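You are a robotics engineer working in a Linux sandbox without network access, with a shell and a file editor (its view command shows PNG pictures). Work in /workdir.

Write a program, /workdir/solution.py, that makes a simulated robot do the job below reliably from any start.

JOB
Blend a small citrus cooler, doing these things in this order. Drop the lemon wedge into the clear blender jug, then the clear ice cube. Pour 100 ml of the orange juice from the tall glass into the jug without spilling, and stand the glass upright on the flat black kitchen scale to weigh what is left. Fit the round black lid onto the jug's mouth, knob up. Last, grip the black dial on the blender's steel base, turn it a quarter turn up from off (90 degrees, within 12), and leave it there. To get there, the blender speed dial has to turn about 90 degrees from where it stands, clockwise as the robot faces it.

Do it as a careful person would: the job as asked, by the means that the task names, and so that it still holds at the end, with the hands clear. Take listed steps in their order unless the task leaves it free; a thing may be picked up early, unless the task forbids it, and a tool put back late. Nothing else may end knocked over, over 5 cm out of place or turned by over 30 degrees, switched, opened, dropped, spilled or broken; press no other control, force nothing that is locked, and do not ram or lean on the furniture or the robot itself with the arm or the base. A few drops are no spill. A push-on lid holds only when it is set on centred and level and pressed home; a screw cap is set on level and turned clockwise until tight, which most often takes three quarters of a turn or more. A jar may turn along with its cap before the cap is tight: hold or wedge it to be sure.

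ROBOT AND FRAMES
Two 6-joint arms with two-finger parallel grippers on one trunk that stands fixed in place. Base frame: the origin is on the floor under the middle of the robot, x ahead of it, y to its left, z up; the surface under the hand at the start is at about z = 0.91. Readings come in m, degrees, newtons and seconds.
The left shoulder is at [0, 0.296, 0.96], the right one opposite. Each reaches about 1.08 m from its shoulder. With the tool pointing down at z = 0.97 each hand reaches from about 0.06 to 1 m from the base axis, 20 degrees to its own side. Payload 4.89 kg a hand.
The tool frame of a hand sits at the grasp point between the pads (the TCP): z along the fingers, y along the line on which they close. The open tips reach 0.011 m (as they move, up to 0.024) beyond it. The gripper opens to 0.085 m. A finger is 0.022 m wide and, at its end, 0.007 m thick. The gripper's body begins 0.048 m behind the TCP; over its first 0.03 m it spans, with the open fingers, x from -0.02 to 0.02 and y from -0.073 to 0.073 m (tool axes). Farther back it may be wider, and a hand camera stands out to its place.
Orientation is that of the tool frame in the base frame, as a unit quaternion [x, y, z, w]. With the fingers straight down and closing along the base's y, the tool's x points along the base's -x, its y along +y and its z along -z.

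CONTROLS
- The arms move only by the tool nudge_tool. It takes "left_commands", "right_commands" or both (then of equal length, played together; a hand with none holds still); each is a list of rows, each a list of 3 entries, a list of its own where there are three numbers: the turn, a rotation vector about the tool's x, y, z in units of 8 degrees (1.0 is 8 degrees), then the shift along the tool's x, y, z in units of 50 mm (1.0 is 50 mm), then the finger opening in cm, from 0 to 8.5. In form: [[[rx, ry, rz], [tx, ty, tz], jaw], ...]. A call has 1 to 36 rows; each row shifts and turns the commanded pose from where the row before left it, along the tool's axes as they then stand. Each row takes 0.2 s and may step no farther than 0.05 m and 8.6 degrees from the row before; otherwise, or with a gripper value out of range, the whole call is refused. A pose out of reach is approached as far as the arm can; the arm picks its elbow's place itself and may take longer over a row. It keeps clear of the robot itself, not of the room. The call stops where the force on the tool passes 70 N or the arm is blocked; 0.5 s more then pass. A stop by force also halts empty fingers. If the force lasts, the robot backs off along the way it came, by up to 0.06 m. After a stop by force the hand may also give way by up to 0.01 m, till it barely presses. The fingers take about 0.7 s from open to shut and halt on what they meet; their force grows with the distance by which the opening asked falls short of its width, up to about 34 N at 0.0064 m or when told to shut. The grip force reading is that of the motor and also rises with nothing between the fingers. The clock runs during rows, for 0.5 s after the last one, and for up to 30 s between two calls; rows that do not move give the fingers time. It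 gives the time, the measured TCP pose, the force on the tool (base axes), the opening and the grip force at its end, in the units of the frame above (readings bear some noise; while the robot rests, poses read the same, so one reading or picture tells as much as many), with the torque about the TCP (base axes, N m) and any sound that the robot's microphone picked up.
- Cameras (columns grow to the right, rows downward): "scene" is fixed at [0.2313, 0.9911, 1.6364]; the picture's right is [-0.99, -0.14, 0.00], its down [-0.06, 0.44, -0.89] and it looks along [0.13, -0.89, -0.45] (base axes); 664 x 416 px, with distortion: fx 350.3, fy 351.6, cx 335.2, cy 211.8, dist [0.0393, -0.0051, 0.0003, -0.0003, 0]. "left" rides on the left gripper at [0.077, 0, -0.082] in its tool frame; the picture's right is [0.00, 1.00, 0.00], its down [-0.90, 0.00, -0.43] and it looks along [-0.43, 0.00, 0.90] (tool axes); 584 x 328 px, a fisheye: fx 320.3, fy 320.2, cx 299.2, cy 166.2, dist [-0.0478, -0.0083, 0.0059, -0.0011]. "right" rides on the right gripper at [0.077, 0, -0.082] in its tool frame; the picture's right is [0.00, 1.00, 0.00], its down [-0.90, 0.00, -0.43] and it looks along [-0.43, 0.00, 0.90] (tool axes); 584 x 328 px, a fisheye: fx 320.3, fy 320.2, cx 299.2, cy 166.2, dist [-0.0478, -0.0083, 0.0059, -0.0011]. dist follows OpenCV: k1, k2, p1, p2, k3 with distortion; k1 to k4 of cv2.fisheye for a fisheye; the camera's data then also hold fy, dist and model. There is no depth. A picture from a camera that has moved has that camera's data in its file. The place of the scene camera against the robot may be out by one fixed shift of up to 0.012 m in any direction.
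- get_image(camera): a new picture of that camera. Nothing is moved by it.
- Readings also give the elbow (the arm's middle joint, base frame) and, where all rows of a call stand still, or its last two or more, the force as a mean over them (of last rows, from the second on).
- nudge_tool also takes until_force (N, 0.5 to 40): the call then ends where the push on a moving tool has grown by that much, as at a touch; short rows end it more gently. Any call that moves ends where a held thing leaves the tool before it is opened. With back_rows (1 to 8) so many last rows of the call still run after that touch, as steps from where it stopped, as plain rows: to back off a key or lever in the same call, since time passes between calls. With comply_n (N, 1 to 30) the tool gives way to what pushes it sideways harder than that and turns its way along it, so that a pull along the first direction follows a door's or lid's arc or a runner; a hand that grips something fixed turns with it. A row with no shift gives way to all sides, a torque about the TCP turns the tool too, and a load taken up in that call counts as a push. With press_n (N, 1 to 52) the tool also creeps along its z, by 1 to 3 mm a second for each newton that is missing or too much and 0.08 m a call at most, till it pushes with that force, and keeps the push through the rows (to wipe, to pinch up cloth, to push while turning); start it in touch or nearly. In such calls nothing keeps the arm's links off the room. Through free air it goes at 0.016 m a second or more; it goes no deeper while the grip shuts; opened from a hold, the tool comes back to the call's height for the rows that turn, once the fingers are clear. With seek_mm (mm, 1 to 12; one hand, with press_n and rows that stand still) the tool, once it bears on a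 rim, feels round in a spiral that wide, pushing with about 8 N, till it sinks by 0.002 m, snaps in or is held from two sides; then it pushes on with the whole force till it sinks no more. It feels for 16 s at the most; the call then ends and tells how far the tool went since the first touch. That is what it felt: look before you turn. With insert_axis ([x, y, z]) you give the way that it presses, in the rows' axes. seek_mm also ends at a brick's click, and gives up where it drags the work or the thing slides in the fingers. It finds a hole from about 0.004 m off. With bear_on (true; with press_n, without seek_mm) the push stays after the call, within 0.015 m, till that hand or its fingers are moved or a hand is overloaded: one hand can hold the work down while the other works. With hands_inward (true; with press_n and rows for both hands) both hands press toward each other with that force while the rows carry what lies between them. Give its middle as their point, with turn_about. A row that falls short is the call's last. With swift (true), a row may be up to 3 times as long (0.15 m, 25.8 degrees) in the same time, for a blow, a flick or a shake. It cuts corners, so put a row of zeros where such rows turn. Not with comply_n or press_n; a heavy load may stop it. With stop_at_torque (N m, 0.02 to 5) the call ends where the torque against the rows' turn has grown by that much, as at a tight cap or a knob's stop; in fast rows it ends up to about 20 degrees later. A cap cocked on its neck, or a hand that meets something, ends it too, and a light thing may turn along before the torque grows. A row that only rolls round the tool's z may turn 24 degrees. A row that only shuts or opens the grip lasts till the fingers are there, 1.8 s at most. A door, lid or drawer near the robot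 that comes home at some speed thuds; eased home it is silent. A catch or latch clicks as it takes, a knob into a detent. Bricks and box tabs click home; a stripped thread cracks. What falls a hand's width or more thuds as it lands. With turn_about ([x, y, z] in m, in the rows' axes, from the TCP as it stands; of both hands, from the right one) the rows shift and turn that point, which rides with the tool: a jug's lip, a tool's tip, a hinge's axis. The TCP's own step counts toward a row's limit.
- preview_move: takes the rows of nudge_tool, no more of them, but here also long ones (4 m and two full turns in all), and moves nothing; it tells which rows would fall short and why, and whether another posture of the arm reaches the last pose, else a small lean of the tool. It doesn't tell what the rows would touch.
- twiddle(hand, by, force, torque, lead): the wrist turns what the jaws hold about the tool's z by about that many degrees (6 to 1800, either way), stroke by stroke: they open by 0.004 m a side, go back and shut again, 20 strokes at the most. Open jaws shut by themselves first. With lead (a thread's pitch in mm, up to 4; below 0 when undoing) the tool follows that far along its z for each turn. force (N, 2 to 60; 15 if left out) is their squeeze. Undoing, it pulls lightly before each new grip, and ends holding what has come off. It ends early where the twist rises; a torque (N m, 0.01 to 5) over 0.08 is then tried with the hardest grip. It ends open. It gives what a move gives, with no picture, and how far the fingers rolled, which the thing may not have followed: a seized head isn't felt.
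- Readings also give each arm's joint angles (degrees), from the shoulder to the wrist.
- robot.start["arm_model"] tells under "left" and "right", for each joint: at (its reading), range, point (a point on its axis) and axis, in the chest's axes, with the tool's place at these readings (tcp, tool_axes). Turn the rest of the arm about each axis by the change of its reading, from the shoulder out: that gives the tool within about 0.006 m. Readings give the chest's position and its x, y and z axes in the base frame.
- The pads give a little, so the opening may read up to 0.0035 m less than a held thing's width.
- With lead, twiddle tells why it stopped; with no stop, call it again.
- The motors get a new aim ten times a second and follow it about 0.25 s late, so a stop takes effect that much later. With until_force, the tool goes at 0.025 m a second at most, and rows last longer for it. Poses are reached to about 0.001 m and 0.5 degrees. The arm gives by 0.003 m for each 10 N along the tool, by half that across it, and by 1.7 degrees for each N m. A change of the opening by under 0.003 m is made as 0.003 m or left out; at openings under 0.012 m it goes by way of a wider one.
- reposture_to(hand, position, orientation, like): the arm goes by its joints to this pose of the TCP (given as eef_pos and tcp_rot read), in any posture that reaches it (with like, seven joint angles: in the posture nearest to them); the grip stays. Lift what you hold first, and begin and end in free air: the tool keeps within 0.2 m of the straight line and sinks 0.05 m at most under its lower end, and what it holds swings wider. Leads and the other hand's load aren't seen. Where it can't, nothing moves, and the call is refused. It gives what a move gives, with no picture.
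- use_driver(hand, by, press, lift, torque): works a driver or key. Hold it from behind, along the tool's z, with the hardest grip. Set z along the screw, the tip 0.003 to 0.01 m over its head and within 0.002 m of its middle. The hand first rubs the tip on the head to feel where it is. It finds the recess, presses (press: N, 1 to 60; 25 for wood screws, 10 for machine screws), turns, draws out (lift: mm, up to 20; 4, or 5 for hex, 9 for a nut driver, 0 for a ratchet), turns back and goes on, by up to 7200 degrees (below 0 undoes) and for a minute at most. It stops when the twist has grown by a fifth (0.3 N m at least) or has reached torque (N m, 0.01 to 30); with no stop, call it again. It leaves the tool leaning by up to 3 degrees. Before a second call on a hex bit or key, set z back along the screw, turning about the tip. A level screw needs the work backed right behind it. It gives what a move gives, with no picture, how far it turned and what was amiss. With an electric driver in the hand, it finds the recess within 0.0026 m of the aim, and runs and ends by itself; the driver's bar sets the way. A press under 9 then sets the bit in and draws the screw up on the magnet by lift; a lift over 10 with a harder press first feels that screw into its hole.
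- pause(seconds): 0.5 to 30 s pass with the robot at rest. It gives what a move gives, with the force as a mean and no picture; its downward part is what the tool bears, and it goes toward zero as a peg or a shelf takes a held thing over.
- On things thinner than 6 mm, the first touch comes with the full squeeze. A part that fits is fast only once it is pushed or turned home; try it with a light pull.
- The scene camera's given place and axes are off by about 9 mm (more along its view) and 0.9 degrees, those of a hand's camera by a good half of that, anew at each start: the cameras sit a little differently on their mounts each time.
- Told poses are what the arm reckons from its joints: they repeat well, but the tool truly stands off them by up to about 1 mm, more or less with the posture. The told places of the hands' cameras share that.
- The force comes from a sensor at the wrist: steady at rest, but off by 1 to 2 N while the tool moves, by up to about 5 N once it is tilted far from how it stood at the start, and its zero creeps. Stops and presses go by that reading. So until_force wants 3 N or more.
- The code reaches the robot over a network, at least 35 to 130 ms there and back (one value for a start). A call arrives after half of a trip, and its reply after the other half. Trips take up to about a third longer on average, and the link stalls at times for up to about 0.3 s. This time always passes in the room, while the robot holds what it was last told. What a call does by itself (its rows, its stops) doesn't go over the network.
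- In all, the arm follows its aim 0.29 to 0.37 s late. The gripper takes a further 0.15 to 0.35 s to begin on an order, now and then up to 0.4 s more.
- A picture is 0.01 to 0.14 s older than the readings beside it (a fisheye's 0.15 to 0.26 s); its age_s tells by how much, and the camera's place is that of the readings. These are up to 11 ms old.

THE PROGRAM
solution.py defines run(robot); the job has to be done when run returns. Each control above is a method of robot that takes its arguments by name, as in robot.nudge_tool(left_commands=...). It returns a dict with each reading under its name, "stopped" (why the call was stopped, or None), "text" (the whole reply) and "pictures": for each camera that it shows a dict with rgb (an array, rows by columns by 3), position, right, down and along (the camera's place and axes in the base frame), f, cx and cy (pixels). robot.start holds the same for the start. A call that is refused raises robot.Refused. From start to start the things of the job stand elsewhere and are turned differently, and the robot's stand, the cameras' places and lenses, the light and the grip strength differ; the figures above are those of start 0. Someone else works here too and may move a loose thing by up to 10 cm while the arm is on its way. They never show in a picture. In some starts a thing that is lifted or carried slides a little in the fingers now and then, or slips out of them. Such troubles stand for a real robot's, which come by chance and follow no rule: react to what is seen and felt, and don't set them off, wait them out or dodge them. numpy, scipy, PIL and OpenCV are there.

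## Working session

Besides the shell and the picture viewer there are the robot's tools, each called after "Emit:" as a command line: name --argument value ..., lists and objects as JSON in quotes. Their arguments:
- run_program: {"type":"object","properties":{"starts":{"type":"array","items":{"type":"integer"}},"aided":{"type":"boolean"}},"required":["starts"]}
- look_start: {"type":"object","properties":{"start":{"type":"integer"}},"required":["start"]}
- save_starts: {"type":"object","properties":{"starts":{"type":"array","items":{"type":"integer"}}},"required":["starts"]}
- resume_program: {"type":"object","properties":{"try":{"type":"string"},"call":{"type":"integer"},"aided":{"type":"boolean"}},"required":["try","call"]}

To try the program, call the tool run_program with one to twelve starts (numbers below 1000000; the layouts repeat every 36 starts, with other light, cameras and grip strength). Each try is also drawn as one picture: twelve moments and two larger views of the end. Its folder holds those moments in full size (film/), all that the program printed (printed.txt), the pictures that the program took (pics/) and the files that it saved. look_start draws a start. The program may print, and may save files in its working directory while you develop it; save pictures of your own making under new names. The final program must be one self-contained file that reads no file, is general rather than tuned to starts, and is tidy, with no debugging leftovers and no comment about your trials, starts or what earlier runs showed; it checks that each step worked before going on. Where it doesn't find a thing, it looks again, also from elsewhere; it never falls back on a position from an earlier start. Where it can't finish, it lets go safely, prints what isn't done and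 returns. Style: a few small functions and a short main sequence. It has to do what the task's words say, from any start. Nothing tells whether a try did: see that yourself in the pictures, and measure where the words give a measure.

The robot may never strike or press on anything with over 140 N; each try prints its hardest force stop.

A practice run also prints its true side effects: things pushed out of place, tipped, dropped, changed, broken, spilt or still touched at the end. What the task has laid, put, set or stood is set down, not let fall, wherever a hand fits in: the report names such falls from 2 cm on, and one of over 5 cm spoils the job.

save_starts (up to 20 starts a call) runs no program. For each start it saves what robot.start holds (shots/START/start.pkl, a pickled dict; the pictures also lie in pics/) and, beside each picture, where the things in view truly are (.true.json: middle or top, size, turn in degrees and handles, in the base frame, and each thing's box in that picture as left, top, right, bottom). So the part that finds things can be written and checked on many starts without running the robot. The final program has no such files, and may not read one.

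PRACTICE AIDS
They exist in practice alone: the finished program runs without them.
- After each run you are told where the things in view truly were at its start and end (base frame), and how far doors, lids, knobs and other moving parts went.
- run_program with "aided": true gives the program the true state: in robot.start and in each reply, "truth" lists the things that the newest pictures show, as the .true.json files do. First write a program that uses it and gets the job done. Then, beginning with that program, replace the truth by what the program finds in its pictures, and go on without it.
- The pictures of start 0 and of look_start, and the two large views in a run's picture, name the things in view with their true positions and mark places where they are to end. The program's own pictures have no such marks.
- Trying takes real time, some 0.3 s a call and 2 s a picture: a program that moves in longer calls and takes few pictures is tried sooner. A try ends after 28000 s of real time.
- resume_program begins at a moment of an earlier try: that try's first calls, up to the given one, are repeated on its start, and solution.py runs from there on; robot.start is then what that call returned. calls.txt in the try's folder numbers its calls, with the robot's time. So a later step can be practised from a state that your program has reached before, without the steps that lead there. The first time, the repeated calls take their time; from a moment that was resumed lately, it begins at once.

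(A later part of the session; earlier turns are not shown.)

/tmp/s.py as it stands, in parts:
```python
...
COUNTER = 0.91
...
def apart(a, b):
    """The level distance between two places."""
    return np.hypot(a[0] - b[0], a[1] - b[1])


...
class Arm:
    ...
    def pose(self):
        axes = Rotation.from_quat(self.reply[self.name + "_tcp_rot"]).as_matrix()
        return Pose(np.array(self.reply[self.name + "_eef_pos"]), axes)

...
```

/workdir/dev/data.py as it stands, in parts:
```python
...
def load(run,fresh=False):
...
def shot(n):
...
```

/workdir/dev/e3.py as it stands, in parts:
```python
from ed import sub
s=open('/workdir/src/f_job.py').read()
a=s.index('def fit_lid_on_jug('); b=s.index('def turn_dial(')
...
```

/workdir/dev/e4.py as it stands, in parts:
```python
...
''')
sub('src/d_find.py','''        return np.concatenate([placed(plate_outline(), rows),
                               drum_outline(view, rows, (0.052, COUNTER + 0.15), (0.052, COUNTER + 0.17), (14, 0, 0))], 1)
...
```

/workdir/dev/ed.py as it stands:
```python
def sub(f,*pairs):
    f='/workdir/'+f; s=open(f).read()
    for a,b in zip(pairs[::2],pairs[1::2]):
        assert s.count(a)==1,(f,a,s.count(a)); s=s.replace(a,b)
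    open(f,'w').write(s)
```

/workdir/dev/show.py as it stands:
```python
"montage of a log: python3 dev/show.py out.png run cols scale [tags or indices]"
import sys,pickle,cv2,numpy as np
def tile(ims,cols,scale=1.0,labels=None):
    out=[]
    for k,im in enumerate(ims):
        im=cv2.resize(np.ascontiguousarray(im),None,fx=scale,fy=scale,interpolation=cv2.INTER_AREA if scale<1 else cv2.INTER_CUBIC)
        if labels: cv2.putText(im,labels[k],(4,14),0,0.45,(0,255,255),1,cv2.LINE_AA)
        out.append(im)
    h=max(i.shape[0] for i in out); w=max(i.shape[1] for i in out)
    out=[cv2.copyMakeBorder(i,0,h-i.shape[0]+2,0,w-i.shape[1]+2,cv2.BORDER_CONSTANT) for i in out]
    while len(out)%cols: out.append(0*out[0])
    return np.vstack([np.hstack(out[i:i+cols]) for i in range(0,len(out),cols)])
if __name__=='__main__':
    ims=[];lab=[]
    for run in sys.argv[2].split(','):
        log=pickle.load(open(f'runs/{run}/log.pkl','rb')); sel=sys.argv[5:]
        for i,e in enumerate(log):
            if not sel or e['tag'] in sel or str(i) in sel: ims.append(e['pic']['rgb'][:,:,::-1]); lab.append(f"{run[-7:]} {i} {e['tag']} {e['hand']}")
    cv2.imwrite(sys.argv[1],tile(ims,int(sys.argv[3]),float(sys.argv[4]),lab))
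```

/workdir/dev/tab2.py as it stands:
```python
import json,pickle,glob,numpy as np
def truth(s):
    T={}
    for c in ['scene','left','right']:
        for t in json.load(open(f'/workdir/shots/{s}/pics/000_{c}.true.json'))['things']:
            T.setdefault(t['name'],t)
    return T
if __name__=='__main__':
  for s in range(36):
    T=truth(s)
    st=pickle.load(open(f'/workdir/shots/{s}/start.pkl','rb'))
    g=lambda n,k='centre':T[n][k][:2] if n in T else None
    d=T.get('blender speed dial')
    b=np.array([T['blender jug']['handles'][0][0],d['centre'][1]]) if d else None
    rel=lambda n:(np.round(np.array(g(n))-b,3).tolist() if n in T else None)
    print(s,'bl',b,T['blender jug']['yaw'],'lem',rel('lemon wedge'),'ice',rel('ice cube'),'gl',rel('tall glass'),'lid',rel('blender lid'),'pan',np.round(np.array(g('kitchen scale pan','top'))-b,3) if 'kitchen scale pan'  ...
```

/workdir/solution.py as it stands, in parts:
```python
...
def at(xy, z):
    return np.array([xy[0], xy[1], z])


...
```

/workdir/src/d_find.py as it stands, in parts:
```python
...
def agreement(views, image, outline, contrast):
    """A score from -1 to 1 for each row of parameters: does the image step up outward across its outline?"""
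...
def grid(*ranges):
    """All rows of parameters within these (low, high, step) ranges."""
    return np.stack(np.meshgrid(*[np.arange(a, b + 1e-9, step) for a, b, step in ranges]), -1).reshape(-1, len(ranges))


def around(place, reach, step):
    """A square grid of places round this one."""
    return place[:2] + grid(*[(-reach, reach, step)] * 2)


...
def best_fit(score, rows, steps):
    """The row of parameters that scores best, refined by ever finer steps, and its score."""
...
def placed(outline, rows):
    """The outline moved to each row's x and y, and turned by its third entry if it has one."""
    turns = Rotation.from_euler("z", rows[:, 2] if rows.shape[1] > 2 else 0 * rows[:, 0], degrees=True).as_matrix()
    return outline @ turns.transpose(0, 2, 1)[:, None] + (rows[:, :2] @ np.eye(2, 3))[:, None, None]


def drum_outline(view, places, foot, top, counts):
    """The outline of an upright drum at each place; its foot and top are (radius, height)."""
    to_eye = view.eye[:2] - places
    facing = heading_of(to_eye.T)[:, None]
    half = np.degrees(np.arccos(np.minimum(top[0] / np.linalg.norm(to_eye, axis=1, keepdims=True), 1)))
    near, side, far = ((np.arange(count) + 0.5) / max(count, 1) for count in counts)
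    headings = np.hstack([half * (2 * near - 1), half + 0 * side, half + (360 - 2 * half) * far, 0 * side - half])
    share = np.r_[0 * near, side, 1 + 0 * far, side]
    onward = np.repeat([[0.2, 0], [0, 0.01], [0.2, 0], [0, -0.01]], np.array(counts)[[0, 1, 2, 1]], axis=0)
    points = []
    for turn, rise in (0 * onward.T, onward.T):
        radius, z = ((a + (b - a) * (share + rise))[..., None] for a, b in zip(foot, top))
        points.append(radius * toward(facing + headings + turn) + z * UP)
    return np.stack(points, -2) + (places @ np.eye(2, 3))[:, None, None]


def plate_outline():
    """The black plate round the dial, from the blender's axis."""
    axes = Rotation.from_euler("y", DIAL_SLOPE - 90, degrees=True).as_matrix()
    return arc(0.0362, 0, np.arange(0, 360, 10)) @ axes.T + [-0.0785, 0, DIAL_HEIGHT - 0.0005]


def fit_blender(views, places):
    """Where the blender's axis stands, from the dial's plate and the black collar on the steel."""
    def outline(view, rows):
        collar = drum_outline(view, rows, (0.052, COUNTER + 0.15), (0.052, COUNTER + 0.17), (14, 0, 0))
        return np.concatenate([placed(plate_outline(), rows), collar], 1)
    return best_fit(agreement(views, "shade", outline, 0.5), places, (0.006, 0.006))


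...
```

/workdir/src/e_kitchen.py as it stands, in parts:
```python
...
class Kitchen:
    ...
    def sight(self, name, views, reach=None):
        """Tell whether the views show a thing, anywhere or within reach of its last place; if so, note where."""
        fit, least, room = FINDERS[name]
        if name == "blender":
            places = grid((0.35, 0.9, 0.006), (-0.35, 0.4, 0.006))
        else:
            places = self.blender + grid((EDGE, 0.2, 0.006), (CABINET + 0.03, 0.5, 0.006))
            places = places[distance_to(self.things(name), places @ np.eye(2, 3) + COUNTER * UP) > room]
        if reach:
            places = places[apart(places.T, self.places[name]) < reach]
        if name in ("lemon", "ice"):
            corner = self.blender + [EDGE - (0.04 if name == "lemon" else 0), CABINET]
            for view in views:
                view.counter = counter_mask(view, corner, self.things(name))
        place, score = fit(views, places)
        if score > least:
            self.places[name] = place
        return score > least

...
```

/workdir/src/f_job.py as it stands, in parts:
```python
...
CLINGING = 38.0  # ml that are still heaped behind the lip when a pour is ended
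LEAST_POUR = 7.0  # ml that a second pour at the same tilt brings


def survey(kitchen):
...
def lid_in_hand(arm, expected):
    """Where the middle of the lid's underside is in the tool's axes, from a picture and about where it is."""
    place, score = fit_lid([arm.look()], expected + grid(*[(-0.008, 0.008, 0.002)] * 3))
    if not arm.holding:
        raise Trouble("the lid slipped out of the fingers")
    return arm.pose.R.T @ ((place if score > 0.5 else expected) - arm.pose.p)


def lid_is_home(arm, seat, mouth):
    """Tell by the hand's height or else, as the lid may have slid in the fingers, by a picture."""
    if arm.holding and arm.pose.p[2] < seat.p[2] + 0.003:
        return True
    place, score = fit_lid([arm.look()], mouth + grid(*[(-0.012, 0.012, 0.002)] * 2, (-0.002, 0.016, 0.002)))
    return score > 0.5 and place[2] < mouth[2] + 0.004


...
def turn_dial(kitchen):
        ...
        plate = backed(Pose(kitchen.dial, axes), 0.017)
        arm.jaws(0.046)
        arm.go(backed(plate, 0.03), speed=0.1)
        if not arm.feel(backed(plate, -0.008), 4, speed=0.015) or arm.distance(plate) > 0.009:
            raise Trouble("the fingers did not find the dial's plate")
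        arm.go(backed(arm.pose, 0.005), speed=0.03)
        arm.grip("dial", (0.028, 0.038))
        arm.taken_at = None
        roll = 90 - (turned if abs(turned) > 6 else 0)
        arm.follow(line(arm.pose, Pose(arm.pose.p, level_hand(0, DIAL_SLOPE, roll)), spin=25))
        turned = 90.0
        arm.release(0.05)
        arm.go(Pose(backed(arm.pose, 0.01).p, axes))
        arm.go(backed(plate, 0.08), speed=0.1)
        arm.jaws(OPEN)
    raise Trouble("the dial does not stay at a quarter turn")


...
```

```bash
cd /workdir/dev; python3 - <<'EOF'
from ed import sub
sub('src/d_find.py','np.linalg.norm(to_eye, axis=1, keepdims=True), 1)))','np.linalg.norm(to_eye, axis=1, keepdims=True), 0.75)))')
EOF
cat > w9.py <<'EOF'
"first sighting on saved starts: true and best false scores"
exec(open('data.py').read())
from tab2 import truth
G=grid((0.35, 0.9, 0.006), (-0.35, 0.4, 0.006))
for n in map(int,sys.argv[1:]):
    V,T,B=shot(n)
    p,s=fit_blender(V,G); pf,sf=fit_blender(V,G[apart(G.T,B)>0.05])
    print(n,n%36,V[0].pose.p.round(2),V[1].pose.p.round(2),'err',((p-B)*1000).round(0),'%.2f'%s,'false %.2f'%sf,((pf-B)*1000).round(0),flush=True)
EOF
ls ../shots | wc -l; time (ls ../shots | sort -n | xargs -P 2 -n 30 python3 w9.py > w9.txt); sort -k2,2n w9.txt | awk '{print}' | cut -c1-140
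```

```text
96
0 0 [0.37 0.12 1.47] [ 0.35 -0.17  1.48] err [ 2. -0.] 0.49 false 0.25 [ 84. 365.]
612 0 [0.36 0.15 1.48] [ 0.35 -0.17  1.48] err [ 1. -1.] 0.45 false 0.23 [ 84. 364.]
1 1 [0.36 0.14 1.48] [ 0.36 -0.16  1.48] err [1. 0.] 0.52 false 0.25 [-179. -128.]
613 1 [0.35 0.16 1.48] [ 0.36 -0.15  1.48] err [-2.  1.] 0.50 false 0.33 [-183. -287.]
2 2 [0.36 0.14 1.48] [ 0.38 -0.28  1.23] err [-0. -1.] 0.53 false 0.28 [-181. -308.]
614 2 [0.34 0.18 1.48] [ 0.36 -0.14  1.48] err [ 0. -0.] 0.54 false 0.29 [-182. -301.]
3 3 [0.35 0.16 1.48] [ 0.36 -0.15  1.48] err [ 1. -1.] 0.53 false 0.29 [-188.  -64.]
615 3 [0.35 0.17 1.48] [ 0.35 -0.17  1.48] err [-2.  0.] 0.58 false 0.28 [-191.  -84.]
4 4 [0.33 0.21 1.48] [ 0.38 -0.28  1.23] err [1. 0.] 0.60 false 0.37 [-195.   82.]
40 4 [0.35 0.17 1.48] [ 0.36 -0.14  1.48] err [-0. -2.] 0.61 false 0.28 [-187. -201.]
616 4 [0.34 0.18 1.48] [ 0.38 -0.28  1.23] err [2. 0.] 0.61 false 0.28 [-192.   77.]
5 5 [0.36 0.14 1.48] [ 0.35 -0.17  1.48] err [ 2. -1.] 0.48 false 0.19 [ 86. 359.]
617 5 [0.35 0.17 1.48] [ 0.34 -0.18  1.48] err [-0.  1.] 0.48 false 0.42 [-174. -190.]
6 6 [0.37 0.12 1.48] [ 0.35 -0.16  1.48] err [-2. -3.] 0.46 false 0.31 [-184. -277.]
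618 6 [0.37 0.12 1.47] [ 0.36 -0.14  1.48] err [ 0. -1.] 0.53 false 0.32 [-180. -277.]
619 7 [0.35 0.17 1.48] [ 0.36 -0.15  1.48] err [ 1. -0.] 0.46 false 0.23 [207. 322.]
7 7 [0.36 0.14 1.48] [ 0.35 -0.16  1.48] err [-0. -1.] 0.53 false 0.35 [-181. -294.]
44 8 [0.33 0.2  1.48] [ 0.37 -0.2   1.23] err [ 1. -1.] 0.51 false 0.21 [171. 293.]
620 8 [0.34 0.18 1.48] [ 0.37 -0.2   1.23] err [ 1. -0.] 0.49 false 0.25 [-174.  175.]
8 8 [0.34 0.19 1.48] [ 0.37 -0.2   1.23] err [2. 0.] 0.51 false 0.22 [-178. -256.]
117 9 [0.34 0.19 1.48] [ 0.36 -0.15  1.48] err [-1. -0.] 0.51 false 0.24 [-182.   28.]
45 9 [0.35 0.16 1.48] [ 0.36 -0.15  1.48] err [1. 1.] 0.52 false 0.33 [-182. -269.]
621 9 [0.33 0.2  1.48] [ 0.36 -0.15  1.48] err [ 1. -1.] 0.52 false 0.21 [ 83. 365.]
81 9 [0.34 0.19 1.48] [ 0.36 -0.14  1.48] err [ 2. -0.] 0.53 false 0.23 [ 86. 370.]
9 9 [0.35 0.17 1.48] [ 0.36 -0.13  1.48] err [ 0. -2.] 0.52 false 0.25 [ 84. 368.]
10 10 [0.35 0.16 1.48] [ 0.36 -0.15  1.48] err [ 2. -1.] 0.57 false 0.30 [-188.  -94.]
622 10 [0.33 0.2  1.48] [ 0.38 -0.28  1.23] err [ 1. -1.] 0.64 false 0.28 [-197. -314.]
11 11 [0.34 0.18 1.48] [ 0.38 -0.28  1.23] err [ 2. -1.] 0.52 false 0.33 [-182.   73.]
47 11 [0.31 0.24 1.48] [ 0.38 -0.28  1.23] err [ 0. -1.] 0.56 false 0.35 [-188.   86.]
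623 11 [0.34 0.19 1.48] [ 0.38 -0.28  1.23] err [ 2. -0.] 0.54 false 0.36 [-182.   77.]
83 11 [0.33 0.21 1.48] [ 0.38 -0.28  1.23] err [ 1. -2.] 0.54 false 0.31 [-184.   79.]
12 12 [0.35 0.16 1.48] [ 0.37 -0.12  1.47] err [3. 0.] 0.48 false 0.30 [-174. -219.]
624 12 [0.34 0.19 1.48] [ 0.37 -0.12  1.47] err [ 1. -0.] 0.45 false 0.19 [ -61. -322.]
121 13 [0.33 0.2  1.48] [ 0.63 -0.14  1.07] err [-2. -0.] 0.51 false 0.41 [-181. -269.]
13 13 [0.32 0.22 1.48] [ 0.38 -0.28  1.48] err [ 3. -1.] 0.52 false 0.37 [-181. -231.]
157 13 [0.33 0.21 1.48] [ 0.38 -0.28  1.48] err [ 2. -1.] 0.48 false 0.37 [-183. -233.]
193 13 [0.32 0.22 1.48] [ 0.38 -0.28  1.48] err [ 2. -0.] 0.53 false 0.37 [-181. -255.]
229 13 [0.32 0.22 1.48] [ 0.64 -0.13  0.96] err [1. 1.] 0.51 false 0.39 [-180. -259.]
265 13 [0.3  0.25 1.48] [ 0.38 -0.28  1.48] err [ 3. -1.] 0.51 false 0.33 [-187. -269.]
373 13 [0.33 0.21 1.48] [ 0.63 -0.14  1.07] err [ 2. -0.] 0.52 false 0.40 [-181. -234.]
49 13 [0.32 0.22 1.48] [ 0.38 -0.28  1.48] err [3. 0.] 0.54 false 0.42 [-195. -111.]
625 13 [0.32 0.22 1.48] [ 0.38 -0.28  1.48] err [ 3. -0.] 0.52 false 0.39 [-180. -263.]
85 13 [0.31 0.23 1.48] [ 0.38 -0.28  1.48] err [ 1. -3.] 0.54 false 0.36 [-181. -293.]
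14 14 [0.35 0.17 1.48] [ 0.38 -0.28  1.23] err [-1.  0.] 0.59 false 0.26 [-194. -302.]
626 14 [0.36 0.15 1.48] [ 0.38 -0.28  1.23] err [ 2. -1.] 0.63 false 0.26 [-191. -305.]
15 15 [0.36 0.15 1.48] [ 0.36 -0.14  1.48] err [-0. -2.] 0.52 false 0.33 [-203. -126.]
627 15 [0.34 0.19 1.48] [ 0.36 -0.15  1.48] err [-1. -0.] 0.53 false 0.24 [-182.   52.]
16 16 [0.35 0.18 1.48] [ 0.37 -0.13  1.48] err [-0.  0.] 0.49 false 0.21 [-181. -364.]
628 16 [0.35 0.16 1.48] [ 0.36 -0.13  1.48] err [-1. -1.] 0.50 false 0.24 [-181. -282.]
17 17 [0.35 0.16 1.48] [ 0.35 -0.16  1.48] err [-0. -1.] 0.49 false 0.26 [-174. -371.]
629 17 [0.35 0.16 1.48] [ 0.35 -0.16  1.48] err [ 2. -0.] 0.49 false 0.17 [276.  84.]
18 18 [0.51 0.28 1.23] [ 0.36 -0.14  1.48] err [2. 1.] 0.45 false 0.30 [-183. -358.]
630 18 [0.35 0.16 1.48] [ 0.36 -0.14  1.48] err [ 2. -0.] 0.50 false 0.28 [-179.  152.]
19 19 [0.32 0.21 1.48] [ 0.38 -0.28  1.23] err [-0. -2.] 0.54 false 0.30 [-15. 237.]
55 19 [0.32 0.22 1.5 ] [ 0.38 -0.28  1.23] err [-0. -1.] 0.54 false 0.30 [-187.  111.]
631 19 [0.35 0.18 1.48] [ 0.38 -0.28  1.23] err [0. 0.] 0.55 false 0.29 [-184.   95.]
91 19 [0.35 0.18 1.48] [ 0.36 -0.14  1.48] err [1. 0.] 0.54 false 0.22 [ 89. -36.]
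20 20 [0.33 0.21 1.48] [ 0.38 -0.28  1.23] err [ 1. -1.] 0.56 false 0.33 [-185.   81.]
56 20 [0.33 0.2  1.48] [ 0.38 -0.28  1.23] err [ 0. -1.] 0.51 false 0.36 [-185.   79.]
632 20 [0.32 0.22 1.48] [ 0.38 -0.28  1.23] err [ 2. -2.] 0.55 false 0.35 [-187.   82.]
21 21 [0.35 0.17 1.48] [ 0.38 -0.28  1.23] err [-1. -1.] 0.63 false 0.29 [-189.    9.]
57 21 [0.33 0.2  1.48] [ 0.38 -0.28  1.23] err [-1.  1.] 0.60 false 0.33 [-193.   79.]
633 21 [0.33 0.21 1.48] [ 0.36 -0.14  1.48] err [ 2. -1.] 0.60 false 0.25 [ 95. -26.]
22 22 [0.35 0.16 1.48] [ 0.36 -0.14  1.48] err [-0. -1.] 0.48 false 0.33 [-207.  -80.]
634 22 [0.35 0.17 1.48] [ 0.34 -0.18  1.48] err [-0. -2.] 0.52 false 0.34 [-184. -285.]
23 23 [0.36 0.14 1.48] [ 0.38 -0.28  1.23] err [ 1. -0.] 0.61 false 0.28 [-191. -313.]
635 23 [0.36 0.15 1.48] [ 0.35 -0.18  1.48] err [ 1. -0.] 0.59 false 0.33 [-188.  -97.]
24 24 [0.35 0.17 1.48] [ 0.51 -0.28  1.23] err [2. 0.] 0.40 false 0.36 [ 88. 398.]
600 24 [0.51 0.28 1.23] [ 0.51 -0.28  1.23] err [5. 1.] 0.34 false 0.26 [ 39. 232.]
25 25 [0.34 0.19 1.48] [ 0.37 -0.13  1.48] err [ 0. -1.] 0.53 false 0.24 [-183.   -4.]
601 25 [0.35 0.16 1.48] [ 0.36 -0.14  1.48] err [-0.  1.] 0.52 false 0.21 [-182.  121.]
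26 26 [0.33 0.21 1.48] [ 0.37 -0.12  1.48] err [-0. -1.] 0.59 false 0.24 [ 94. -28.]
602 26 [0.34 0.19 1.48] [ 0.38 -0.28  1.23] err [-2.  0.] 0.62 false 0.29 [-194.   -5.]
62 26 [0.35 0.16 1.48] [ 0.37 -0.13  1.48] err [-0. -1.] 0.58 false 0.28 [-187. -176.]
27 27 [0.36 0.15 1.48] [ 0.38 -0.28  1.23] err [-0. -1.] 0.54 false 0.25 [-178.  209.]
603 27 [0.35 0.16 1.48] [ 0.38 -0.28  1.23] err [1. 0.] 0.56 false 0.32 [-178.  209.]
28 28 [0.36 0.15 1.48] [ 0.36 -0.14  1.48] err [-0.  1.] 0.51 false 0.33 [-203. -128.]
604 28 [0.36 0.13 1.48] [ 0.36 -0.16  1.48] err [-0. -1.] 0.52 false 0.25 [-181. -276.]
29 29 [0.36 0.14 1.48] [ 0.36 -0.14  1.48] err [-0. -1.] 0.53 false 0.23 [-182. -291.]
605 29 [0.35 0.17 1.48] [ 0.38 -0.28  1.23] err [ 1. -0.] 0.54 false 0.28 [148. 337.]
30 30 [0.34 0.18 1.48] [ 0.36 -0.14  1.48] err [ 0. -1.] 0.48 false 0.28 [-203. -184.]
606 30 [0.36 0.15 1.48] [ 0.37 -0.12  1.48] err [-0.  0.] 0.51 false 0.25 [-182. -324.]
31 31 [0.34 0.19 1.48] [ 0.38 -0.28  1.23] err [-2. -1.] 0.59 false 0.30 [-192.   84.]
607 31 [0.34 0.18 1.48] [ 0.38 -0.28  1.23] err [ 1. -1.] 0.58 false 0.28 [-196. -299.]
32 32 [0.33 0.21 1.48] [ 0.38 -0.28  1.23] err [ 0. -1.] 0.51 false 0.25 [-185.  -94.]
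608 32 [0.35 0.16 1.48] [ 0.38 -0.28  1.23] err [ 1. -1.] 0.51 false 0.29 [144. 335.]
33 33 [0.35 0.17 1.48] [ 0.37 -0.2   1.23] err [1. 0.] 0.51 false 0.32 [-171.  200.]
609 33 [0.36 0.14 1.48] [ 0.37 -0.2   1.23] err [ 1. -1.] 0.51 false 0.22 [172. 299.]
34 34 [0.35 0.17 1.48] [ 0.37 -0.13  1.48] err [1. 0.] 0.48 false 0.17 [ -62. -278.]
610 34 [0.34 0.19 1.48] [ 0.36 -0.16  1.48] err [ 3. -0.] 0.49 false 0.22 [ 81. -31.]
35 35 [0.36 0.14 1.48] [ 0.51 -0.28  1.23] err [ 1. -1.] 0.40 false 0.38 [270. 350.]
503 35 [0.51 0.28 1.23] [ 0.51 -0.28  1.23] err [4. 1.] 0.40 false 0.39 [-141.  281.]
539 35 [0.37 0.12 1.47] [ 0.51 -0.28  1.23] err [ 2. -1.] 0.44 false 0.37 [ 87. 392.]
575 35 [0.51 0.28 1.23] [ 0.51 -0.28  1.23] err [ 4. -2.] 0.41 false 0.38 [-143.  280.]
611 35 [0.51 0.28 1.23] [ 0.51 -0.28  1.23] err [2. 1.] 0.41 false 0.36 [-144.  281.]
647 35 [0.35 0.16 1.48] [ 0.51 -0.28  1.23] err [ 2. -0.] 0.43 false 0.36 [ 86. 394.]
real	2m4.469s
user	2m53.032s
sys	0m17.993s
```

```bash
cd /workdir/dev; cat > w10.py <<'EOF'
"parts of the blender score, true against false"
exec(open('data.py').read())
G=grid((0.35, 0.9, 0.006), (-0.35, 0.4, 0.006))
def parts(V,p):
    r=p[None]
    a=agreement(V,'shade',lambda v,rows:placed(plate_outline(),rows),0.5)(r,0)[0]
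    b=agreement(V,'shade',lambda v,rows:drum_outline(v, rows, (0.052, COUNTER + 0.15), (0.052, COUNTER + 0.17), (14, 0, 0)),0.5)(r,0)[0]
    return '%.2f %.2f'%(a,b)
for n in map(int,sys.argv[1:]):
    V,T,B=shot(n)
    p,s=fit_blender(V,around(B,0.012,0.006)); pf,sf=fit_blender(V,G[apart(G.T,B)>0.05])
    print(n,n%36,'true %.2f'%s,parts(V,p),'| false %.2f'%sf,parts(V,pf),((pf-B)*1000).round(0),flush=True)
EOF
echo 4 617 7 623 121 49 229 373 56 24 600 35 503 539 575 611 647 18 0 22 634 | xargs -P 2 -n 11 python3 w10.py
```

```text
35 35 true 0.40 0.40 0.41 | false 0.38 0.44 0.21 [270. 350.]
4 4 true 0.60 0.63 0.43 | false 0.37 0.50 0.03 [-195.   82.]
503 35 true 0.40 0.40 0.40 | false 0.39 0.00 0.84 [-141.  281.]
617 5 true 0.48 0.51 0.39 | false 0.42 0.57 0.03 [-174. -190.]
539 35 true 0.44 0.44 0.43 | false 0.37 0.42 0.19 [ 87. 392.]
7 7 true 0.53 0.53 0.51 | false 0.35 0.47 0.07 [-181. -294.]
575 35 true 0.41 0.41 0.42 | false 0.38 0.00 0.83 [-143.  280.]
623 11 true 0.54 0.54 0.55 | false 0.36 0.48 0.06 [-182.   77.]
121 13 true 0.51 0.56 0.41 | false 0.41 0.59 -0.06 [-181. -269.]
611 35 true 0.41 0.41 0.42 | false 0.36 0.00 0.79 [-144.  281.]
49 13 true 0.54 0.58 0.45 | false 0.42 0.58 0.00 [-195. -111.]
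647 35 true 0.43 0.44 0.42 | false 0.36 0.44 0.15 [ 86. 394.]
229 13 true 0.51 0.56 0.40 | false 0.39 0.55 -0.02 [-180. -259.]
18 18 true 0.45 0.47 0.42 | false 0.30 0.39 0.06 [-183. -358.]
373 13 true 0.52 0.55 0.43 | false 0.40 0.55 -0.01 [-181. -234.]
0 0 true 0.49 0.52 0.44 | false 0.25 0.32 0.03 [ 84. 365.]
56 20 true 0.51 0.51 0.51 | false 0.36 0.47 0.07 [-185.   79.]
22 22 true 0.48 0.52 0.40 | false 0.33 0.45 0.01 [-207.  -80.]
24 24 true 0.40 0.38 0.45 | false 0.36 0.45 0.13 [ 88. 398.]
634 22 true 0.52 0.54 0.47 | false 0.34 0.45 0.06 [-184. -285.]
600 24 true 0.34 0.37 0.25 | false 0.26 0.36 0.01 [ 39. 232.]
```

```bash
cd /workdir/dev; cat > w11.py <<'EOF'
"balanced blender score: first sighting and accuracy in close views"
exec(open('data.py').read())
old=fit_blender
def fit_blender(views, places):
    def collar(view, rows):
        return drum_outline(view, rows, (0.052, COUNTER + 0.15), (0.052, COUNTER + 0.17), (14, 0, 0))
    parts = [agreement(views, "shade", outline, 0.5) for outline in (collar, lambda _, rows: placed(plate_outline(), rows))]
    def score(rows, blur):
        a, b = (part(rows, blur) for part in parts)
        return 0.3*a+0.7*b-K*np.abs(a-b)
    return best_fit(score, places, (0.006, 0.006))
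G=grid((0.35, 0.9, 0.006), (-0.35, 0.4, 0.006))
if sys.argv[1]=='close':
    for run in sorted(f.split('/')[-2] for f in glob.glob('/workdir/runs/03[12]*/log.pkl'))[::2]:
        V=load(run); B=V[0].B[:2].round(2); out=[]
        sets=[V[:4]]+[[v] for v in V if v.tag=='turn_dial'][:1]+[[v] for v in V if v.tag=='fit_lid_on_jug'][:1]
        for vs in sets:
            p,s=old(vs,around(B,0.012,0.006)); K=0.25; q,t=fit_blender(vs,around(B,0.012,0.006))
            out.append('%s %.2f > %s %.2f'%(((p-B)*1000).round(1),s,((q-B)*1000).round(1),t))
        print(run,' | '.join(out))
else:
  K=0.25
  for n in map(int,sys.argv[1:]):
    V,T,B=shot(n)
    p,s=fit_blender(V,G); pf,sf=fit_blender(V,G[apart(G.T,B)>0.05])
    print(n,n%36,'err',((p-B)*1000).round(0),'%.2f'%s,'false %.2f'%sf,((pf-B)*1000).round(0),flush=True)
EOF
python3 w11.py close &  python3 w11.py 4 617 7 623 121 49 229 373 56 24 600 35 503 539 575 611 647 18 0 22 634 > w11.txt; wait; cat w11.txt
```

```text
031_start446 [-1.3 -0.2] 0.61 > [-2.6 -3.4] 0.54 | [1.9 0.2] 0.64 > [2.2 0.4] 0.50 | [ 0.2 -0.2] 0.51 > [0.2 0. ] 0.40
031_start448 [ 1.5 -1.9] 0.53 > [ 0.4 -3.4] 0.52 | [ 2.2 -0.6] 0.65 > [ 2.4 -0.4] 0.51 | [ 1.7 -0.8] 0.53 > [ 1.5 -0.9] 0.46
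031_start450 [ 0.2 -1.7] 0.54 > [-0.4 -3.4] 0.52 | [1.1 0.4] 0.66 > [1.5 0.4] 0.53 | [0.9 0. ] 0.53 > [ 0.9 -0.2] 0.43
031_start453 [-1.7 -1.9] 0.58 > [-2.3 -4.9] 0.50 | [-0.7  0.4] 0.68 > [-0.7  0.4] 0.56 | [-1.1 -0.6] 0.53 > [-1.3  0.4] 0.42
032_start452 [2.1 0.2] 0.55 > [ 0.7 -3. ] 0.53 | [2.1 0. ] 0.64 > [2.4 0. ] 0.53 | [1.5 0.2] 0.48 > [1.5 0. ] 0.40
032_start457 [-0.4 -1.5] 0.56 > [-1.7 -3.6] 0.53 | [-0.8 -0.4] 0.47 > [-0.9 -0.2] 0.39
032_start460 [ 0.9 -0.4] 0.52 > [ 0.4 -3.2] 0.46 | [ 2.2 -0.2] 0.61 > [2.4 0. ] 0.47 | [-0.8 -0.4] 0.53 > [-0.9 -0.2] 0.43
032_start462 [ 2.6 -1.3] 0.49 > [ 1.9 -1.7] 0.49 | [0.  0.4] 0.69 > [0.  0.4] 0.58 | [-0.8  0. ] 0.52 > [-0.9 -0.2] 0.42
032_start466 [ 1.3 -0.6] 0.53 > [ 0.7 -1.3] 0.48 | [-0.6  0.4] 0.71 > [-0.6  0.6] 0.59 | [-0.6 -0.4] 0.54 > [-0.8 -0.6] 0.43
4 4 err [-0. -2.] 0.56 false 0.24 [-195.   81.]
617 5 err [-1. -1.] 0.46 false 0.17 [ 83. 392.]
7 7 err [-0. -2.] 0.52 false 0.25 [-181. -294.]
623 11 err [2. 0.] 0.54 false 0.25 [-183.   77.]
121 13 err [-3. -1.] 0.49 false 0.31 [-180. -305.]
49 13 err [ 2. -1.] 0.52 false 0.30 [-176. -301.]
229 13 err [-0. -1.] 0.49 false 0.25 [-184. -213.]
373 13 err [ 1. -2.] 0.51 false 0.30 [-177. -303.]
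56 20 err [ 0. -1.] 0.51 false 0.25 [-185.   79.]
24 24 err [3. 1.] 0.39 false 0.35 [-170. -191.]
600 24 err [4. 2.] 0.32 false 0.23 [ 93. 399.]
35 35 err [ 2. -1.] 0.40 false 0.31 [ 84. 394.]
503 35 err [4. 2.] 0.40 false 0.24 [199. 368.]
539 35 err [ 2. -1.] 0.44 false 0.29 [ 87. 393.]
575 35 err [ 4. -2.] 0.41 false 0.19 [197. 364.]
611 35 err [2. 1.] 0.41 false 0.23 [ 93. 397.]
647 35 err [ 2. -0.] 0.43 false 0.29 [-176. -210.]
18 18 err [2. 2.] 0.44 false 0.21 [-182. -358.]
0 0 err [ 1. -1.] 0.48 false 0.19 [ 87. 393.]
22 22 err [-1. -3.] 0.47 false 0.16 [ 80. 383.]
634 22 err [-0. -3.] 0.52 false 0.24 [-184. -287.]
```

```bash
cd /workdir/dev; python3 - <<'EOF'
from ed import sub
sub('src/e_kitchen.py','''            places = grid((0.35, 0.9, 0.006), (-0.35, 0.4, 0.006))
''','''            places = grid((0.49, 0.85, 0.006), (-0.25, 0.28, 0.006))  # where both hands can work at it
''')
EOF
sed -i 's/^G=.*/G=grid((0.49, 0.85, 0.006), (-0.25, 0.28, 0.006))/' w9.py;  ls ../shots | sort -n | xargs -P 2 -n 30 python3 w9.py > w9.txt; python3 - <<'EOF'
import re
R=[]
for l in open('w9.txt'):
    m=re.search(r'\] (\d\.\d\d) false (\d\.\d\d)',l); R.append((float(m[1])-float(m[2]),l.strip()))
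R.sort(); print(len(R)); print('\n'.join(l for _,l in R[:12]))
EOF
```

```text
96
600 24 [0.51 0.28 1.23] [ 0.51 -0.28  1.23] err [5. 2.] 0.34 false 0.26 [ 40. 232.]
24 24 [0.35 0.17 1.48] [ 0.51 -0.28  1.23] err [2. 0.] 0.40 false 0.31 [ 30. 214.]
35 35 [0.36 0.14 1.48] [ 0.51 -0.28  1.23] err [ 2. -1.] 0.40 false 0.28 [-37. 265.]
647 35 [0.35 0.16 1.48] [ 0.51 -0.28  1.23] err [ 2. -0.] 0.43 false 0.28 [-37. 266.]
539 35 [0.37 0.12 1.47] [ 0.51 -0.28  1.23] err [ 2. -1.] 0.44 false 0.27 [-34. 263.]
575 35 [0.51 0.28 1.23] [ 0.51 -0.28  1.23] err [ 4. -1.] 0.41 false 0.22 [209. 123.]
11 11 [0.34 0.18 1.48] [ 0.38 -0.28  1.23] err [ 2. -1.] 0.52 false 0.31 [ 114. -224.]
121 13 [0.33 0.2  1.48] [ 0.63 -0.14  1.07] err [-2. -0.] 0.51 false 0.30 [ -62. -334.]
503 35 [0.51 0.28 1.23] [ 0.51 -0.28  1.23] err [4. 2.] 0.40 false 0.18 [210. 128.]
229 13 [0.32 0.22 1.48] [ 0.64 -0.13  0.96] err [1. 1.] 0.51 false 0.28 [ 81. -13.]
611 35 [0.51 0.28 1.23] [ 0.51 -0.28  1.23] err [2. 1.] 0.41 false 0.17 [206. 139.]
33 33 [0.35 0.17 1.48] [ 0.37 -0.2   1.23] err [1. 0.] 0.51 false 0.26 [-40. 214.]
```

```bash
cd /workdir; cat > dev/w12.py <<'EOF'
"scores by finder and step, over batches"
import sys,glob,re,collections
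S=collections.defaultdict(list)
for a in sys.argv[1:]:
  for f in sorted(glob.glob(f'/workdir/runs/{a}*/dev.txt')):
    tag=''
    for l in open(f):
        w=l.split()
        if w[2]=='pic': tag=w[5] if len(w)>5 else 'start'
        elif w[2].startswith('fit_'):
            m=re.search(r' (-?\d\.\d+) (err.*)?$',l.rstrip('\n'))
            if m: S[w[2],tag].append((float(m[1]),f.split('/')[-2][-3:]))
for k in sorted(S):
    v=sorted(S[k]); print(*k,len(v),' '.join('%.2f'%s for s,_ in v) if len(v)<=14 else ' '.join('%.2f(%s)'%x for x in v[:4])+' .. %.2f .. '%v[len(v)//2][0]+' '.join('%.2f(%s)'%x for x in v[-2:]))
EOF
python3 dev/w12.py 038 032; grep -h "fit_pointer" runs/038*/dev.txt | tr '\n' ';'
```

```text
fit_blender fit_lid_on_jug 25 0.42(508) 0.46(501) 0.46(508) 0.47(457) .. 0.51 .. 0.54(466) 0.54(506)
fit_blender start 20 0.42(467) 0.42(503) 0.46(501) 0.48(462) .. 0.52 .. 0.60(507) 0.62(458)
fit_blender survey 19 0.46(467) 0.47(501) 0.48(508) 0.48(509) .. 0.53 .. 0.61(507) 0.62(458)
fit_blender turn_dial 41 0.55(509) 0.58(505) 0.58(505) 0.59(509) .. 0.66 .. 0.71(466) 0.72(466)
fit_depth check_glass 61 0.48(460) 0.54(457) 0.54(458) 0.55(452) .. 0.64 .. 0.77(505) 0.78(501)
fit_depth take_glass 22 0.66(452) 0.66(461) 0.66(500) 0.67(509) .. 0.70 .. 0.76(507) 0.77(501)
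fit_ice drop_in_jug/overlook 19 0.02(452) 0.02(458) 0.02(508) 0.03(457) .. 0.03 .. 0.05(500) 0.05(504)
fit_ice drop_in_jug/pick_up/inspect 19 0.38(452) 0.41(461) 0.43(500) 0.53(507) .. 0.63 .. 0.72(501) 0.72(508)
fit_ice survey 18 0.12(467) 0.14(452) 0.17(464) 0.17(500) .. 0.34 .. 0.41(462) 0.42(461)
fit_ice survey/find 6 0.21 0.33 0.35 0.41 0.43 0.60
fit_juice check_scale 19 0.49(502) 0.50(509) 0.51(460) 0.52(461) .. 0.55 .. 0.61(458) 0.65(462)
fit_juice drop_in_jug/overlook 38 0.57(467) 0.57(467) 0.60(501) 0.60(505) .. 0.64 .. 0.71(458) 0.72(462)
fit_juice drop_in_jug/pick_up 38 0.00(452) 0.00(457) 0.00(457) 0.00(460) .. 0.00 .. 0.63(455) 0.65(467)
fit_juice overlook 6 0.63 0.63 0.63 0.63 0.66 0.66
fit_juice start 20 0.00(467) 0.43(503) 0.50(504) 0.53(501) .. 0.59 .. 0.67(458) 0.68(455)
fit_juice survey 18 0.54(467) 0.56(501) 0.56(509) 0.57(504) .. 0.61 .. 0.68(455) 0.69(458)
fit_juice survey/find 1 0.66
fit_juice take_glass 45 0.52(452) 0.52(452) 0.52(457) 0.52(457) .. 0.58 .. 0.66(507) 0.67(455)
fit_juice take_glass/overlook 19 0.56(467) 0.60(505) 0.60(509) 0.61(460) .. 0.64 .. 0.71(458) 0.71(462)
fit_lemon drop_in_jug/overlook 19 0.00(452) 0.00(455) 0.00(457) 0.00(458) .. 0.00 .. 0.00(508) 0.00(509)
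fit_lemon drop_in_jug/pick_up 19 0.88(509) 0.89(462) 0.95(504) 0.97(452) .. 1.00 .. 1.00(507) 1.00(508)
fit_lemon drop_in_jug/pick_up/inspect 19 1.00(452) 1.00(455) 1.00(457) 1.00(458) .. 1.00 .. 1.00(508) 1.00(509)
fit_lemon survey 18 0.82(452) 0.94(467) 0.94(504) 0.95(502) .. 0.98 .. 0.99(509) 1.00(462)
fit_lemon survey/find 1 1.00
fit_lid drop_in_jug/overlook 38 0.58(508) 0.74(508) 0.83(506) 0.83(506) .. 0.95 .. 0.96(507) 0.96(507)
fit_lid drop_in_jug/pick_up 38 0.00(458) 0.00(458) 0.00(460) 0.00(461) .. 0.39 .. 0.89(509) 0.93(452)
fit_lid find 36 0.11(457) 0.11(457) 0.11(457) 0.11(457) .. 0.15 .. 0.18(457) 0.22(457)
fit_lid fit_lid_on_jug 31 0.11(464) 0.11(508) 0.57(508) 0.58(508) .. 0.84 .. 0.90(505) 0.91(457)
fit_lid fit_lid_on_jug/inspect 25 0.76(506) 0.83(452) 0.86(464) 0.86(502) .. 0.89 .. 0.91(508) 0.91(509)
fit_lid fit_lid_on_jug/lid_in_hand 20 0.58(457) 0.64(464) 0.65(508) 0.72(502) .. 0.78 .. 0.86(466) 0.86(505)
fit_lid fit_lid_on_jug/overlook 25 0.75(506) 0.85(458) 0.86(458) 0.88(452) .. 0.93 .. 0.95(504) 0.95(508)
fit_lid overlook 21 0.11(457) 0.11(457) 0.12(457) 0.22(457) .. 0.91 .. 0.95(508) 0.95(508)
fit_lid start 20 0.25(503) 0.69(464) 0.71(500) 0.77(457) .. 0.88 .. 0.97(455) 0.97(458)
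fit_lid survey 19 0.63(508) 0.80(464) 0.81(452) 0.81(506) .. 0.94 .. 0.97(507) 0.97(509)
fit_lid survey/find 1 0.70
fit_lid take_glass/overlook 19 0.74(508) 0.82(506) 0.91(452) 0.91(464) .. 0.94 .. 0.96(501) 0.96(507)
fit_pointer turn_dial 41 0.78(452) 0.79(467) 0.81(460) 0.81(460) .. 0.85 .. 0.90(466) 0.90(501)
fit_scale drop_in_jug/overlook 38 0.59(467) 0.59(505) 0.60(467) 0.60(506) .. 0.69 .. 0.74(458) 0.74(458)
fit_scale overlook 3 0.63 0.66 0.68
fit_scale stand_on_scale 19 0.47(452) 0.47(502) 0.51(458) 0.51(464) .. 0.54 .. 0.56(508) 0.60(501)
fit_scale start 20 0.23(503) 0.66(452) 0.66(505) 0.69(460) .. 0.72 .. 0.74(458) 0.75(457)
fit_scale survey 19 0.64(505) 0.67(452) 0.67(467) 0.68(502) .. 0.70 .. 0.74(457) 0.75(458)
fit_scale take_glass/overlook 19 0.60(467) 0.61(505) 0.61(506) 0.64(509) .. 0.69 .. 0.73(458) 0.73(508)
199 224    fit_pointer  -1.25 0.87 ;222 248    fit_pointer  90.0 0.87 ;194 217    fit_pointer  0.0 0.9 ;215 241    fit_pointer  96.25 0.88 ;236 258    fit_pointer  88.75 0.89 ;189 222    fit_pointer  1.25 0.86 ;212 248    fit_pointer  90.0 0.89 ;230 244    fit_pointer  0.0 0.86 ;253 268    fit_pointer  92.5 0.85 ;200 232    fit_pointer  -1.25 0.87 ;223 258    fit_pointer  92.5 0.85 ;200 220    fit_pointer  -1.25 0.82 ;223 243    fit_pointer  92.5 0.83 ;199 231    fit_pointer  0.0 0.88 ;222 258    fit_pointer  93.75 0.89 ;238 253    fit_pointer  -1.25 0.86 ;261 278    fit_pointer  97.5 0.85 ;282 295    fit_pointer  90.0 0.82 ;200 224    fit_pointer  -1.25 0.85 ;223 249    fit_pointer  97.5 0.85 ;244 267    fit_pointer  86.25 0.83 ;
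```

```bash
cd /workdir; grep -v "^[0-9]* [0-9]*  >" runs/038_start508/dev.txt | cut -c1-170 | sed -n 1,140p; cd dev; cat v1.py
```

```text
0 0 pic 0 right 
0 0 pic 1 left 
0 0    fit_blender 2 [0.6483 0.1152] 0.57 
0 0    fit_scale 2 [ 0.6253 -0.2033  0.1875] 0.7 
0 0    fit_lid 2 [0.5196 0.3614] 0.79 
0 0    fit_juice 2 [ 0.5198 -0.0326  0.0767] 0.66 
8 9 pic 2 left survey
10 11 pic 3 right survey
10 11    fit_blender 4 [0.6502 0.1178] 0.48 
10 11    fit_scale 4 [ 0.6254 -0.2037  0.    ] 0.71 
10 11    fit_lid 4 [0.5189 0.3616] 0.63 
17 19 pic 4 left survey/find
17 19    fit_lid 5 [0.5185 0.3614] 0.7 
17 19    fit_juice 5 [ 0.5214 -0.0314  0.0752] 0.66 
17 19    fit_lemon 5 [  0.4376  -0.175  196.8752] 1.0 
17 19    fit_ice 5 [ 0.5122  0.0986 99.    ] 0.6 
17 19    plan_pinch 0.0347 right [ 0.4353 -0.1757  0.9372] [ 0.2   0.06 -0.98] [-0.94 -0.28 -0.21] 0.056
25 33 pic 5 right drop_in_jug/pick_up/inspect
25 33    fit_lemon 1 [  0.4387  -0.1702 198.0631] 1.0 
25 33    plan_pinch 0.0216 right [ 0.4411 -0.1694  0.9372] [-0.2  -0.06 -0.98] [-0.93 -0.3   0.21] 0.056
31 38 pic 6 right drop_in_jug/pick_up
31 38    fit_lemon 1 [  0.4393  -0.1711 198.0945] 1.0 
31 38    fit_juice 1 [0.4112 0.0163 0.0148] 0.0 
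31 38    fit_lid 1 [0.487 0.314] 0.34 
54 61 pic 7 left drop_in_jug/overlook
56 62 pic 8 right drop_in_jug/overlook
56 62    fit_scale 2 [ 0.6249 -0.2039 -0.5625] 0.7 
56 62    fit_lid 2 [0.5153 0.356 ] 0.58 
56 62    fit_juice 2 [ 0.5217 -0.0327  0.0733] 0.66 
56 62    fit_lemon 2 None 0.0 
56 62    plan_pinch 0.0205 left [0.5097 0.0982 0.9372] [ 0.21  0.03 -0.98] [-0.97 -0.15 -0.21] 0.056
61 69 pic 9 left drop_in_jug/pick_up/inspect
61 69    fit_ice 1 [ 0.5124  0.0981 -9.    ] 0.72 
61 69    plan_pinch 0.0188 left [0.51   0.0985 0.9372] [ 0.21 -0.03 -0.98] [-0.97  0.15 -0.21] 0.056
67 74 pic 10 left drop_in_jug/pick_up
67 74    fit_juice 1 [ 0.5212 -0.0297  0.0785] 0.51 
67 74    fit_lid 1 [0.5151 0.3498] 0.67 
88 96 pic 11 left drop_in_jug/overlook
90 97 pic 12 right drop_in_jug/overlook
90 97    fit_scale 2 [ 0.6254 -0.2039 -0.1875] 0.73 
90 97    fit_lid 2 [0.5174 0.3596] 0.74 
90 97    fit_juice 2 [ 0.5209 -0.0329  0.0748] 0.67 
90 97    fit_ice 2 [0.4222 0.3596 0.    ] 0.02 
92 99 pic 13 left take_glass/overlook
94 101 pic 14 right take_glass/overlook
94 101    fit_scale 2 [ 0.6254 -0.2039 -0.1875] 0.73 
94 101    fit_lid 2 [0.5174 0.3598] 0.74 
94 101    fit_juice 2 [ 0.5207 -0.0332  0.0763] 0.67 
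101 111 pic 15 right take_glass
101 111    fit_juice 1 [ 0.5204 -0.0267  0.0808] 0.59 
106 114 pic 16 right take_glass
106 114    fit_juice 1 [ 0.5214 -0.0282  0.0798] 0.58 
113 122 pic 17 right take_glass
113 122    fit_depth  0.07960000000000003 0.71 
115 124    juice_in_glass  207.45112497911057 
115 124    juice_in_glass  [  0.       6.7605  13.5624  20.4058  27.2909  34.2178  41.1865  48.1972  55.2501  62.3453  69.4829  76.663   83.8858  91.1513  98.4598 105.811
 158.4872 166.1874 173.9319 181.7207 189.5538 197.4316 205.354  213.3212 221.3333 229.3905 237.4929 245.6406 253.8337 262.0723 270.3567 278.6869 287.063  295.4851 303.953
 338.2914 346.9926 355.7407 364.536  373.3784 382.2682] 
118 127 pic 18 right check_glass
118 127    fit_depth  0.07980000000000004 0.72 
118 127    juice_in_glass  207.45112497911057 
124 136 pic 19 right check_glass
124 136    fit_depth  0.08000000000000004 0.58 
124 136    juice_in_glass  207.45112497911057 
133 155 pic 20 right check_glass
133 155    fit_depth  0.044200000000000024 0.61 
133 155    juice_in_glass  109.88902996686512 
133 155    juice_in_glass  109.88902996686512 
138 162 pic 21 right stand_on_scale
138 162    fit_scale 1 [ 0.6279 -0.1939  3.1875] 0.56 
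151 178 pic 22 right check_scale
151 178    fit_juice 1 [ 0.6427 -0.2025  0.045 ] 0.58 
151 178    juice_in_glass  113.04467458237673 
151 178 PRINT About 94 ml have left the glass.
156 181 pic 23 left fit_lid_on_jug/overlook
158 182 pic 24 right fit_lid_on_jug/overlook
158 182    fit_lid 2 [0.5187 0.3644] 0.95 
163 187 pic 25 left fit_lid_on_jug
163 187    fit_blender 1 [0.65   0.1188] 0.42 
168 190 pic 26 left fit_lid_on_jug/inspect
168 190    fit_lid 1 [0.52   0.3633] 0.9 
174 194 pic 27 left fit_lid_on_jug
174 194    fit_lid 1 [0.5356 0.3359] 0.11 
174 194 PRINT Trouble: the lid has been moved.
180 200 pic 28 left overlook
182 201 pic 29 right overlook
182 201    fit_lid 2 [0.6156 0.347 ] 0.95 
182 201    fit_lid 2 [0.6156 0.347 ] 0.95 
184 202 pic 30 left fit_lid_on_jug/overlook
186 204 pic 31 right fit_lid_on_jug/overlook
186 204    fit_lid 2 [0.6158 0.3472] 0.94 
191 208 pic 32 left fit_lid_on_jug
191 208    fit_blender 1 [0.6494 0.1182] 0.46 
196 212 pic 33 left fit_lid_on_jug/inspect
196 212    fit_lid 1 [0.616  0.3459] 0.91 
202 215 pic 34 left fit_lid_on_jug
202 215    fit_lid 1 [0.6168 0.3459] 0.88 
211 224 pic 35 left fit_lid_on_jug/lid_in_hand
211 224    fit_lid 1 [0.6172 0.346  0.9943] 0.65 
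218 235 pic 36 left fit_lid_on_jug
218 235    fit_lid 1 [0.6502 0.1179 1.2523] 0.58 
222 238 pic 37 left fit_lid_on_jug
222 238    fit_lid 1 [0.6499 0.1179 1.252 ] 0.57 
238 253 pic 38 right turn_dial
238 253    fit_blender 1 [0.6485 0.1208] 0.64 
238 253    fit_pointer  -1.25 0.86 
261 278 pic 39 right turn_dial
261 278    fit_blender 1 [0.6483 0.1216] 0.63 
261 278    fit_pointer  97.5 0.85 
282 295 pic 40 right turn_dial
282 295    fit_blender 1 [0.6487 0.1219] 0.65 
282 295    fit_pointer  90.0 0.82 
285 299 PRINT The job is done.
285 299 end
from data import *
ims=[];lab=[]
for run in sys.argv[1].split(','):
    log=pickle.load(open(f'/workdir/runs/{run}/log.pkl','rb'))
    for i,e in enumerate(log):
        if e['tag'] in sys.argv[4:] or str(i) in sys.argv[4:]: ims.append(e['pic']['rgb'][:,:,::-1]); lab.append(f"{run[9:]} {i} {e['tag']}")
cv2.imwrite('v.png',tile(ims,int(sys.argv[2]),float(sys.argv[3]),lab))
```

```bash
cd /workdir/dev; python3 - <<'EOF'
from ed import sub
sub('src/f_job.py','''    return arm.pose.R.T @ ((place if score > 0.5 else expected) - arm.pose.p)
''','''    return arm.pose.R.T @ (at(place if score > 0.5 else expected, expected[2]) - arm.pose.p)
''','''    return score > 0.5 and place[2] < mouth[2] + 0.004
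''','''    return score > 0.4 and place[2] < mouth[2] + 0.004
''','''        roll = 90 - (turned if abs(turned) > 6 else 0)
''','''        roll = 90 - (turned if abs(turned) > 6 else DIAL_OVERRUN)
''','''LEAST_POUR = 7.0  # ml that a second pour at the same tilt brings
''','''LEAST_POUR = 7.0  # ml that a second pour at the same tilt brings
DIAL_OVERRUN = 3.0  # degrees by which the dial outruns the hand in a whole quarter turn
''')
EOF
python3 smoke.py dev 600 503; cd ..; cat src/*.py dev/h1.py > solution.py
```

```text
start 600 About 107 ml have left the glass.
The job is done.
   sim 176 cpu 7
start 503 Traceback (most recent call last):
  File "/workdir/dev/smoke.py", line 24, in <module>
    if n.isdigit(): smoke(int(n))
                    ~~~~~^^^^^^^^
  File "/workdir/dev/smoke.py", line 22, in smoke
    run(r); print('   sim',round(r.st['t']),'cpu',round(time.time()-t),flush=True); Arm.feel=feel
    ~~~^^^
  File "<string>", line 50, in run
  File "<string>", line 46, in trace
KeyError: 'w'
```

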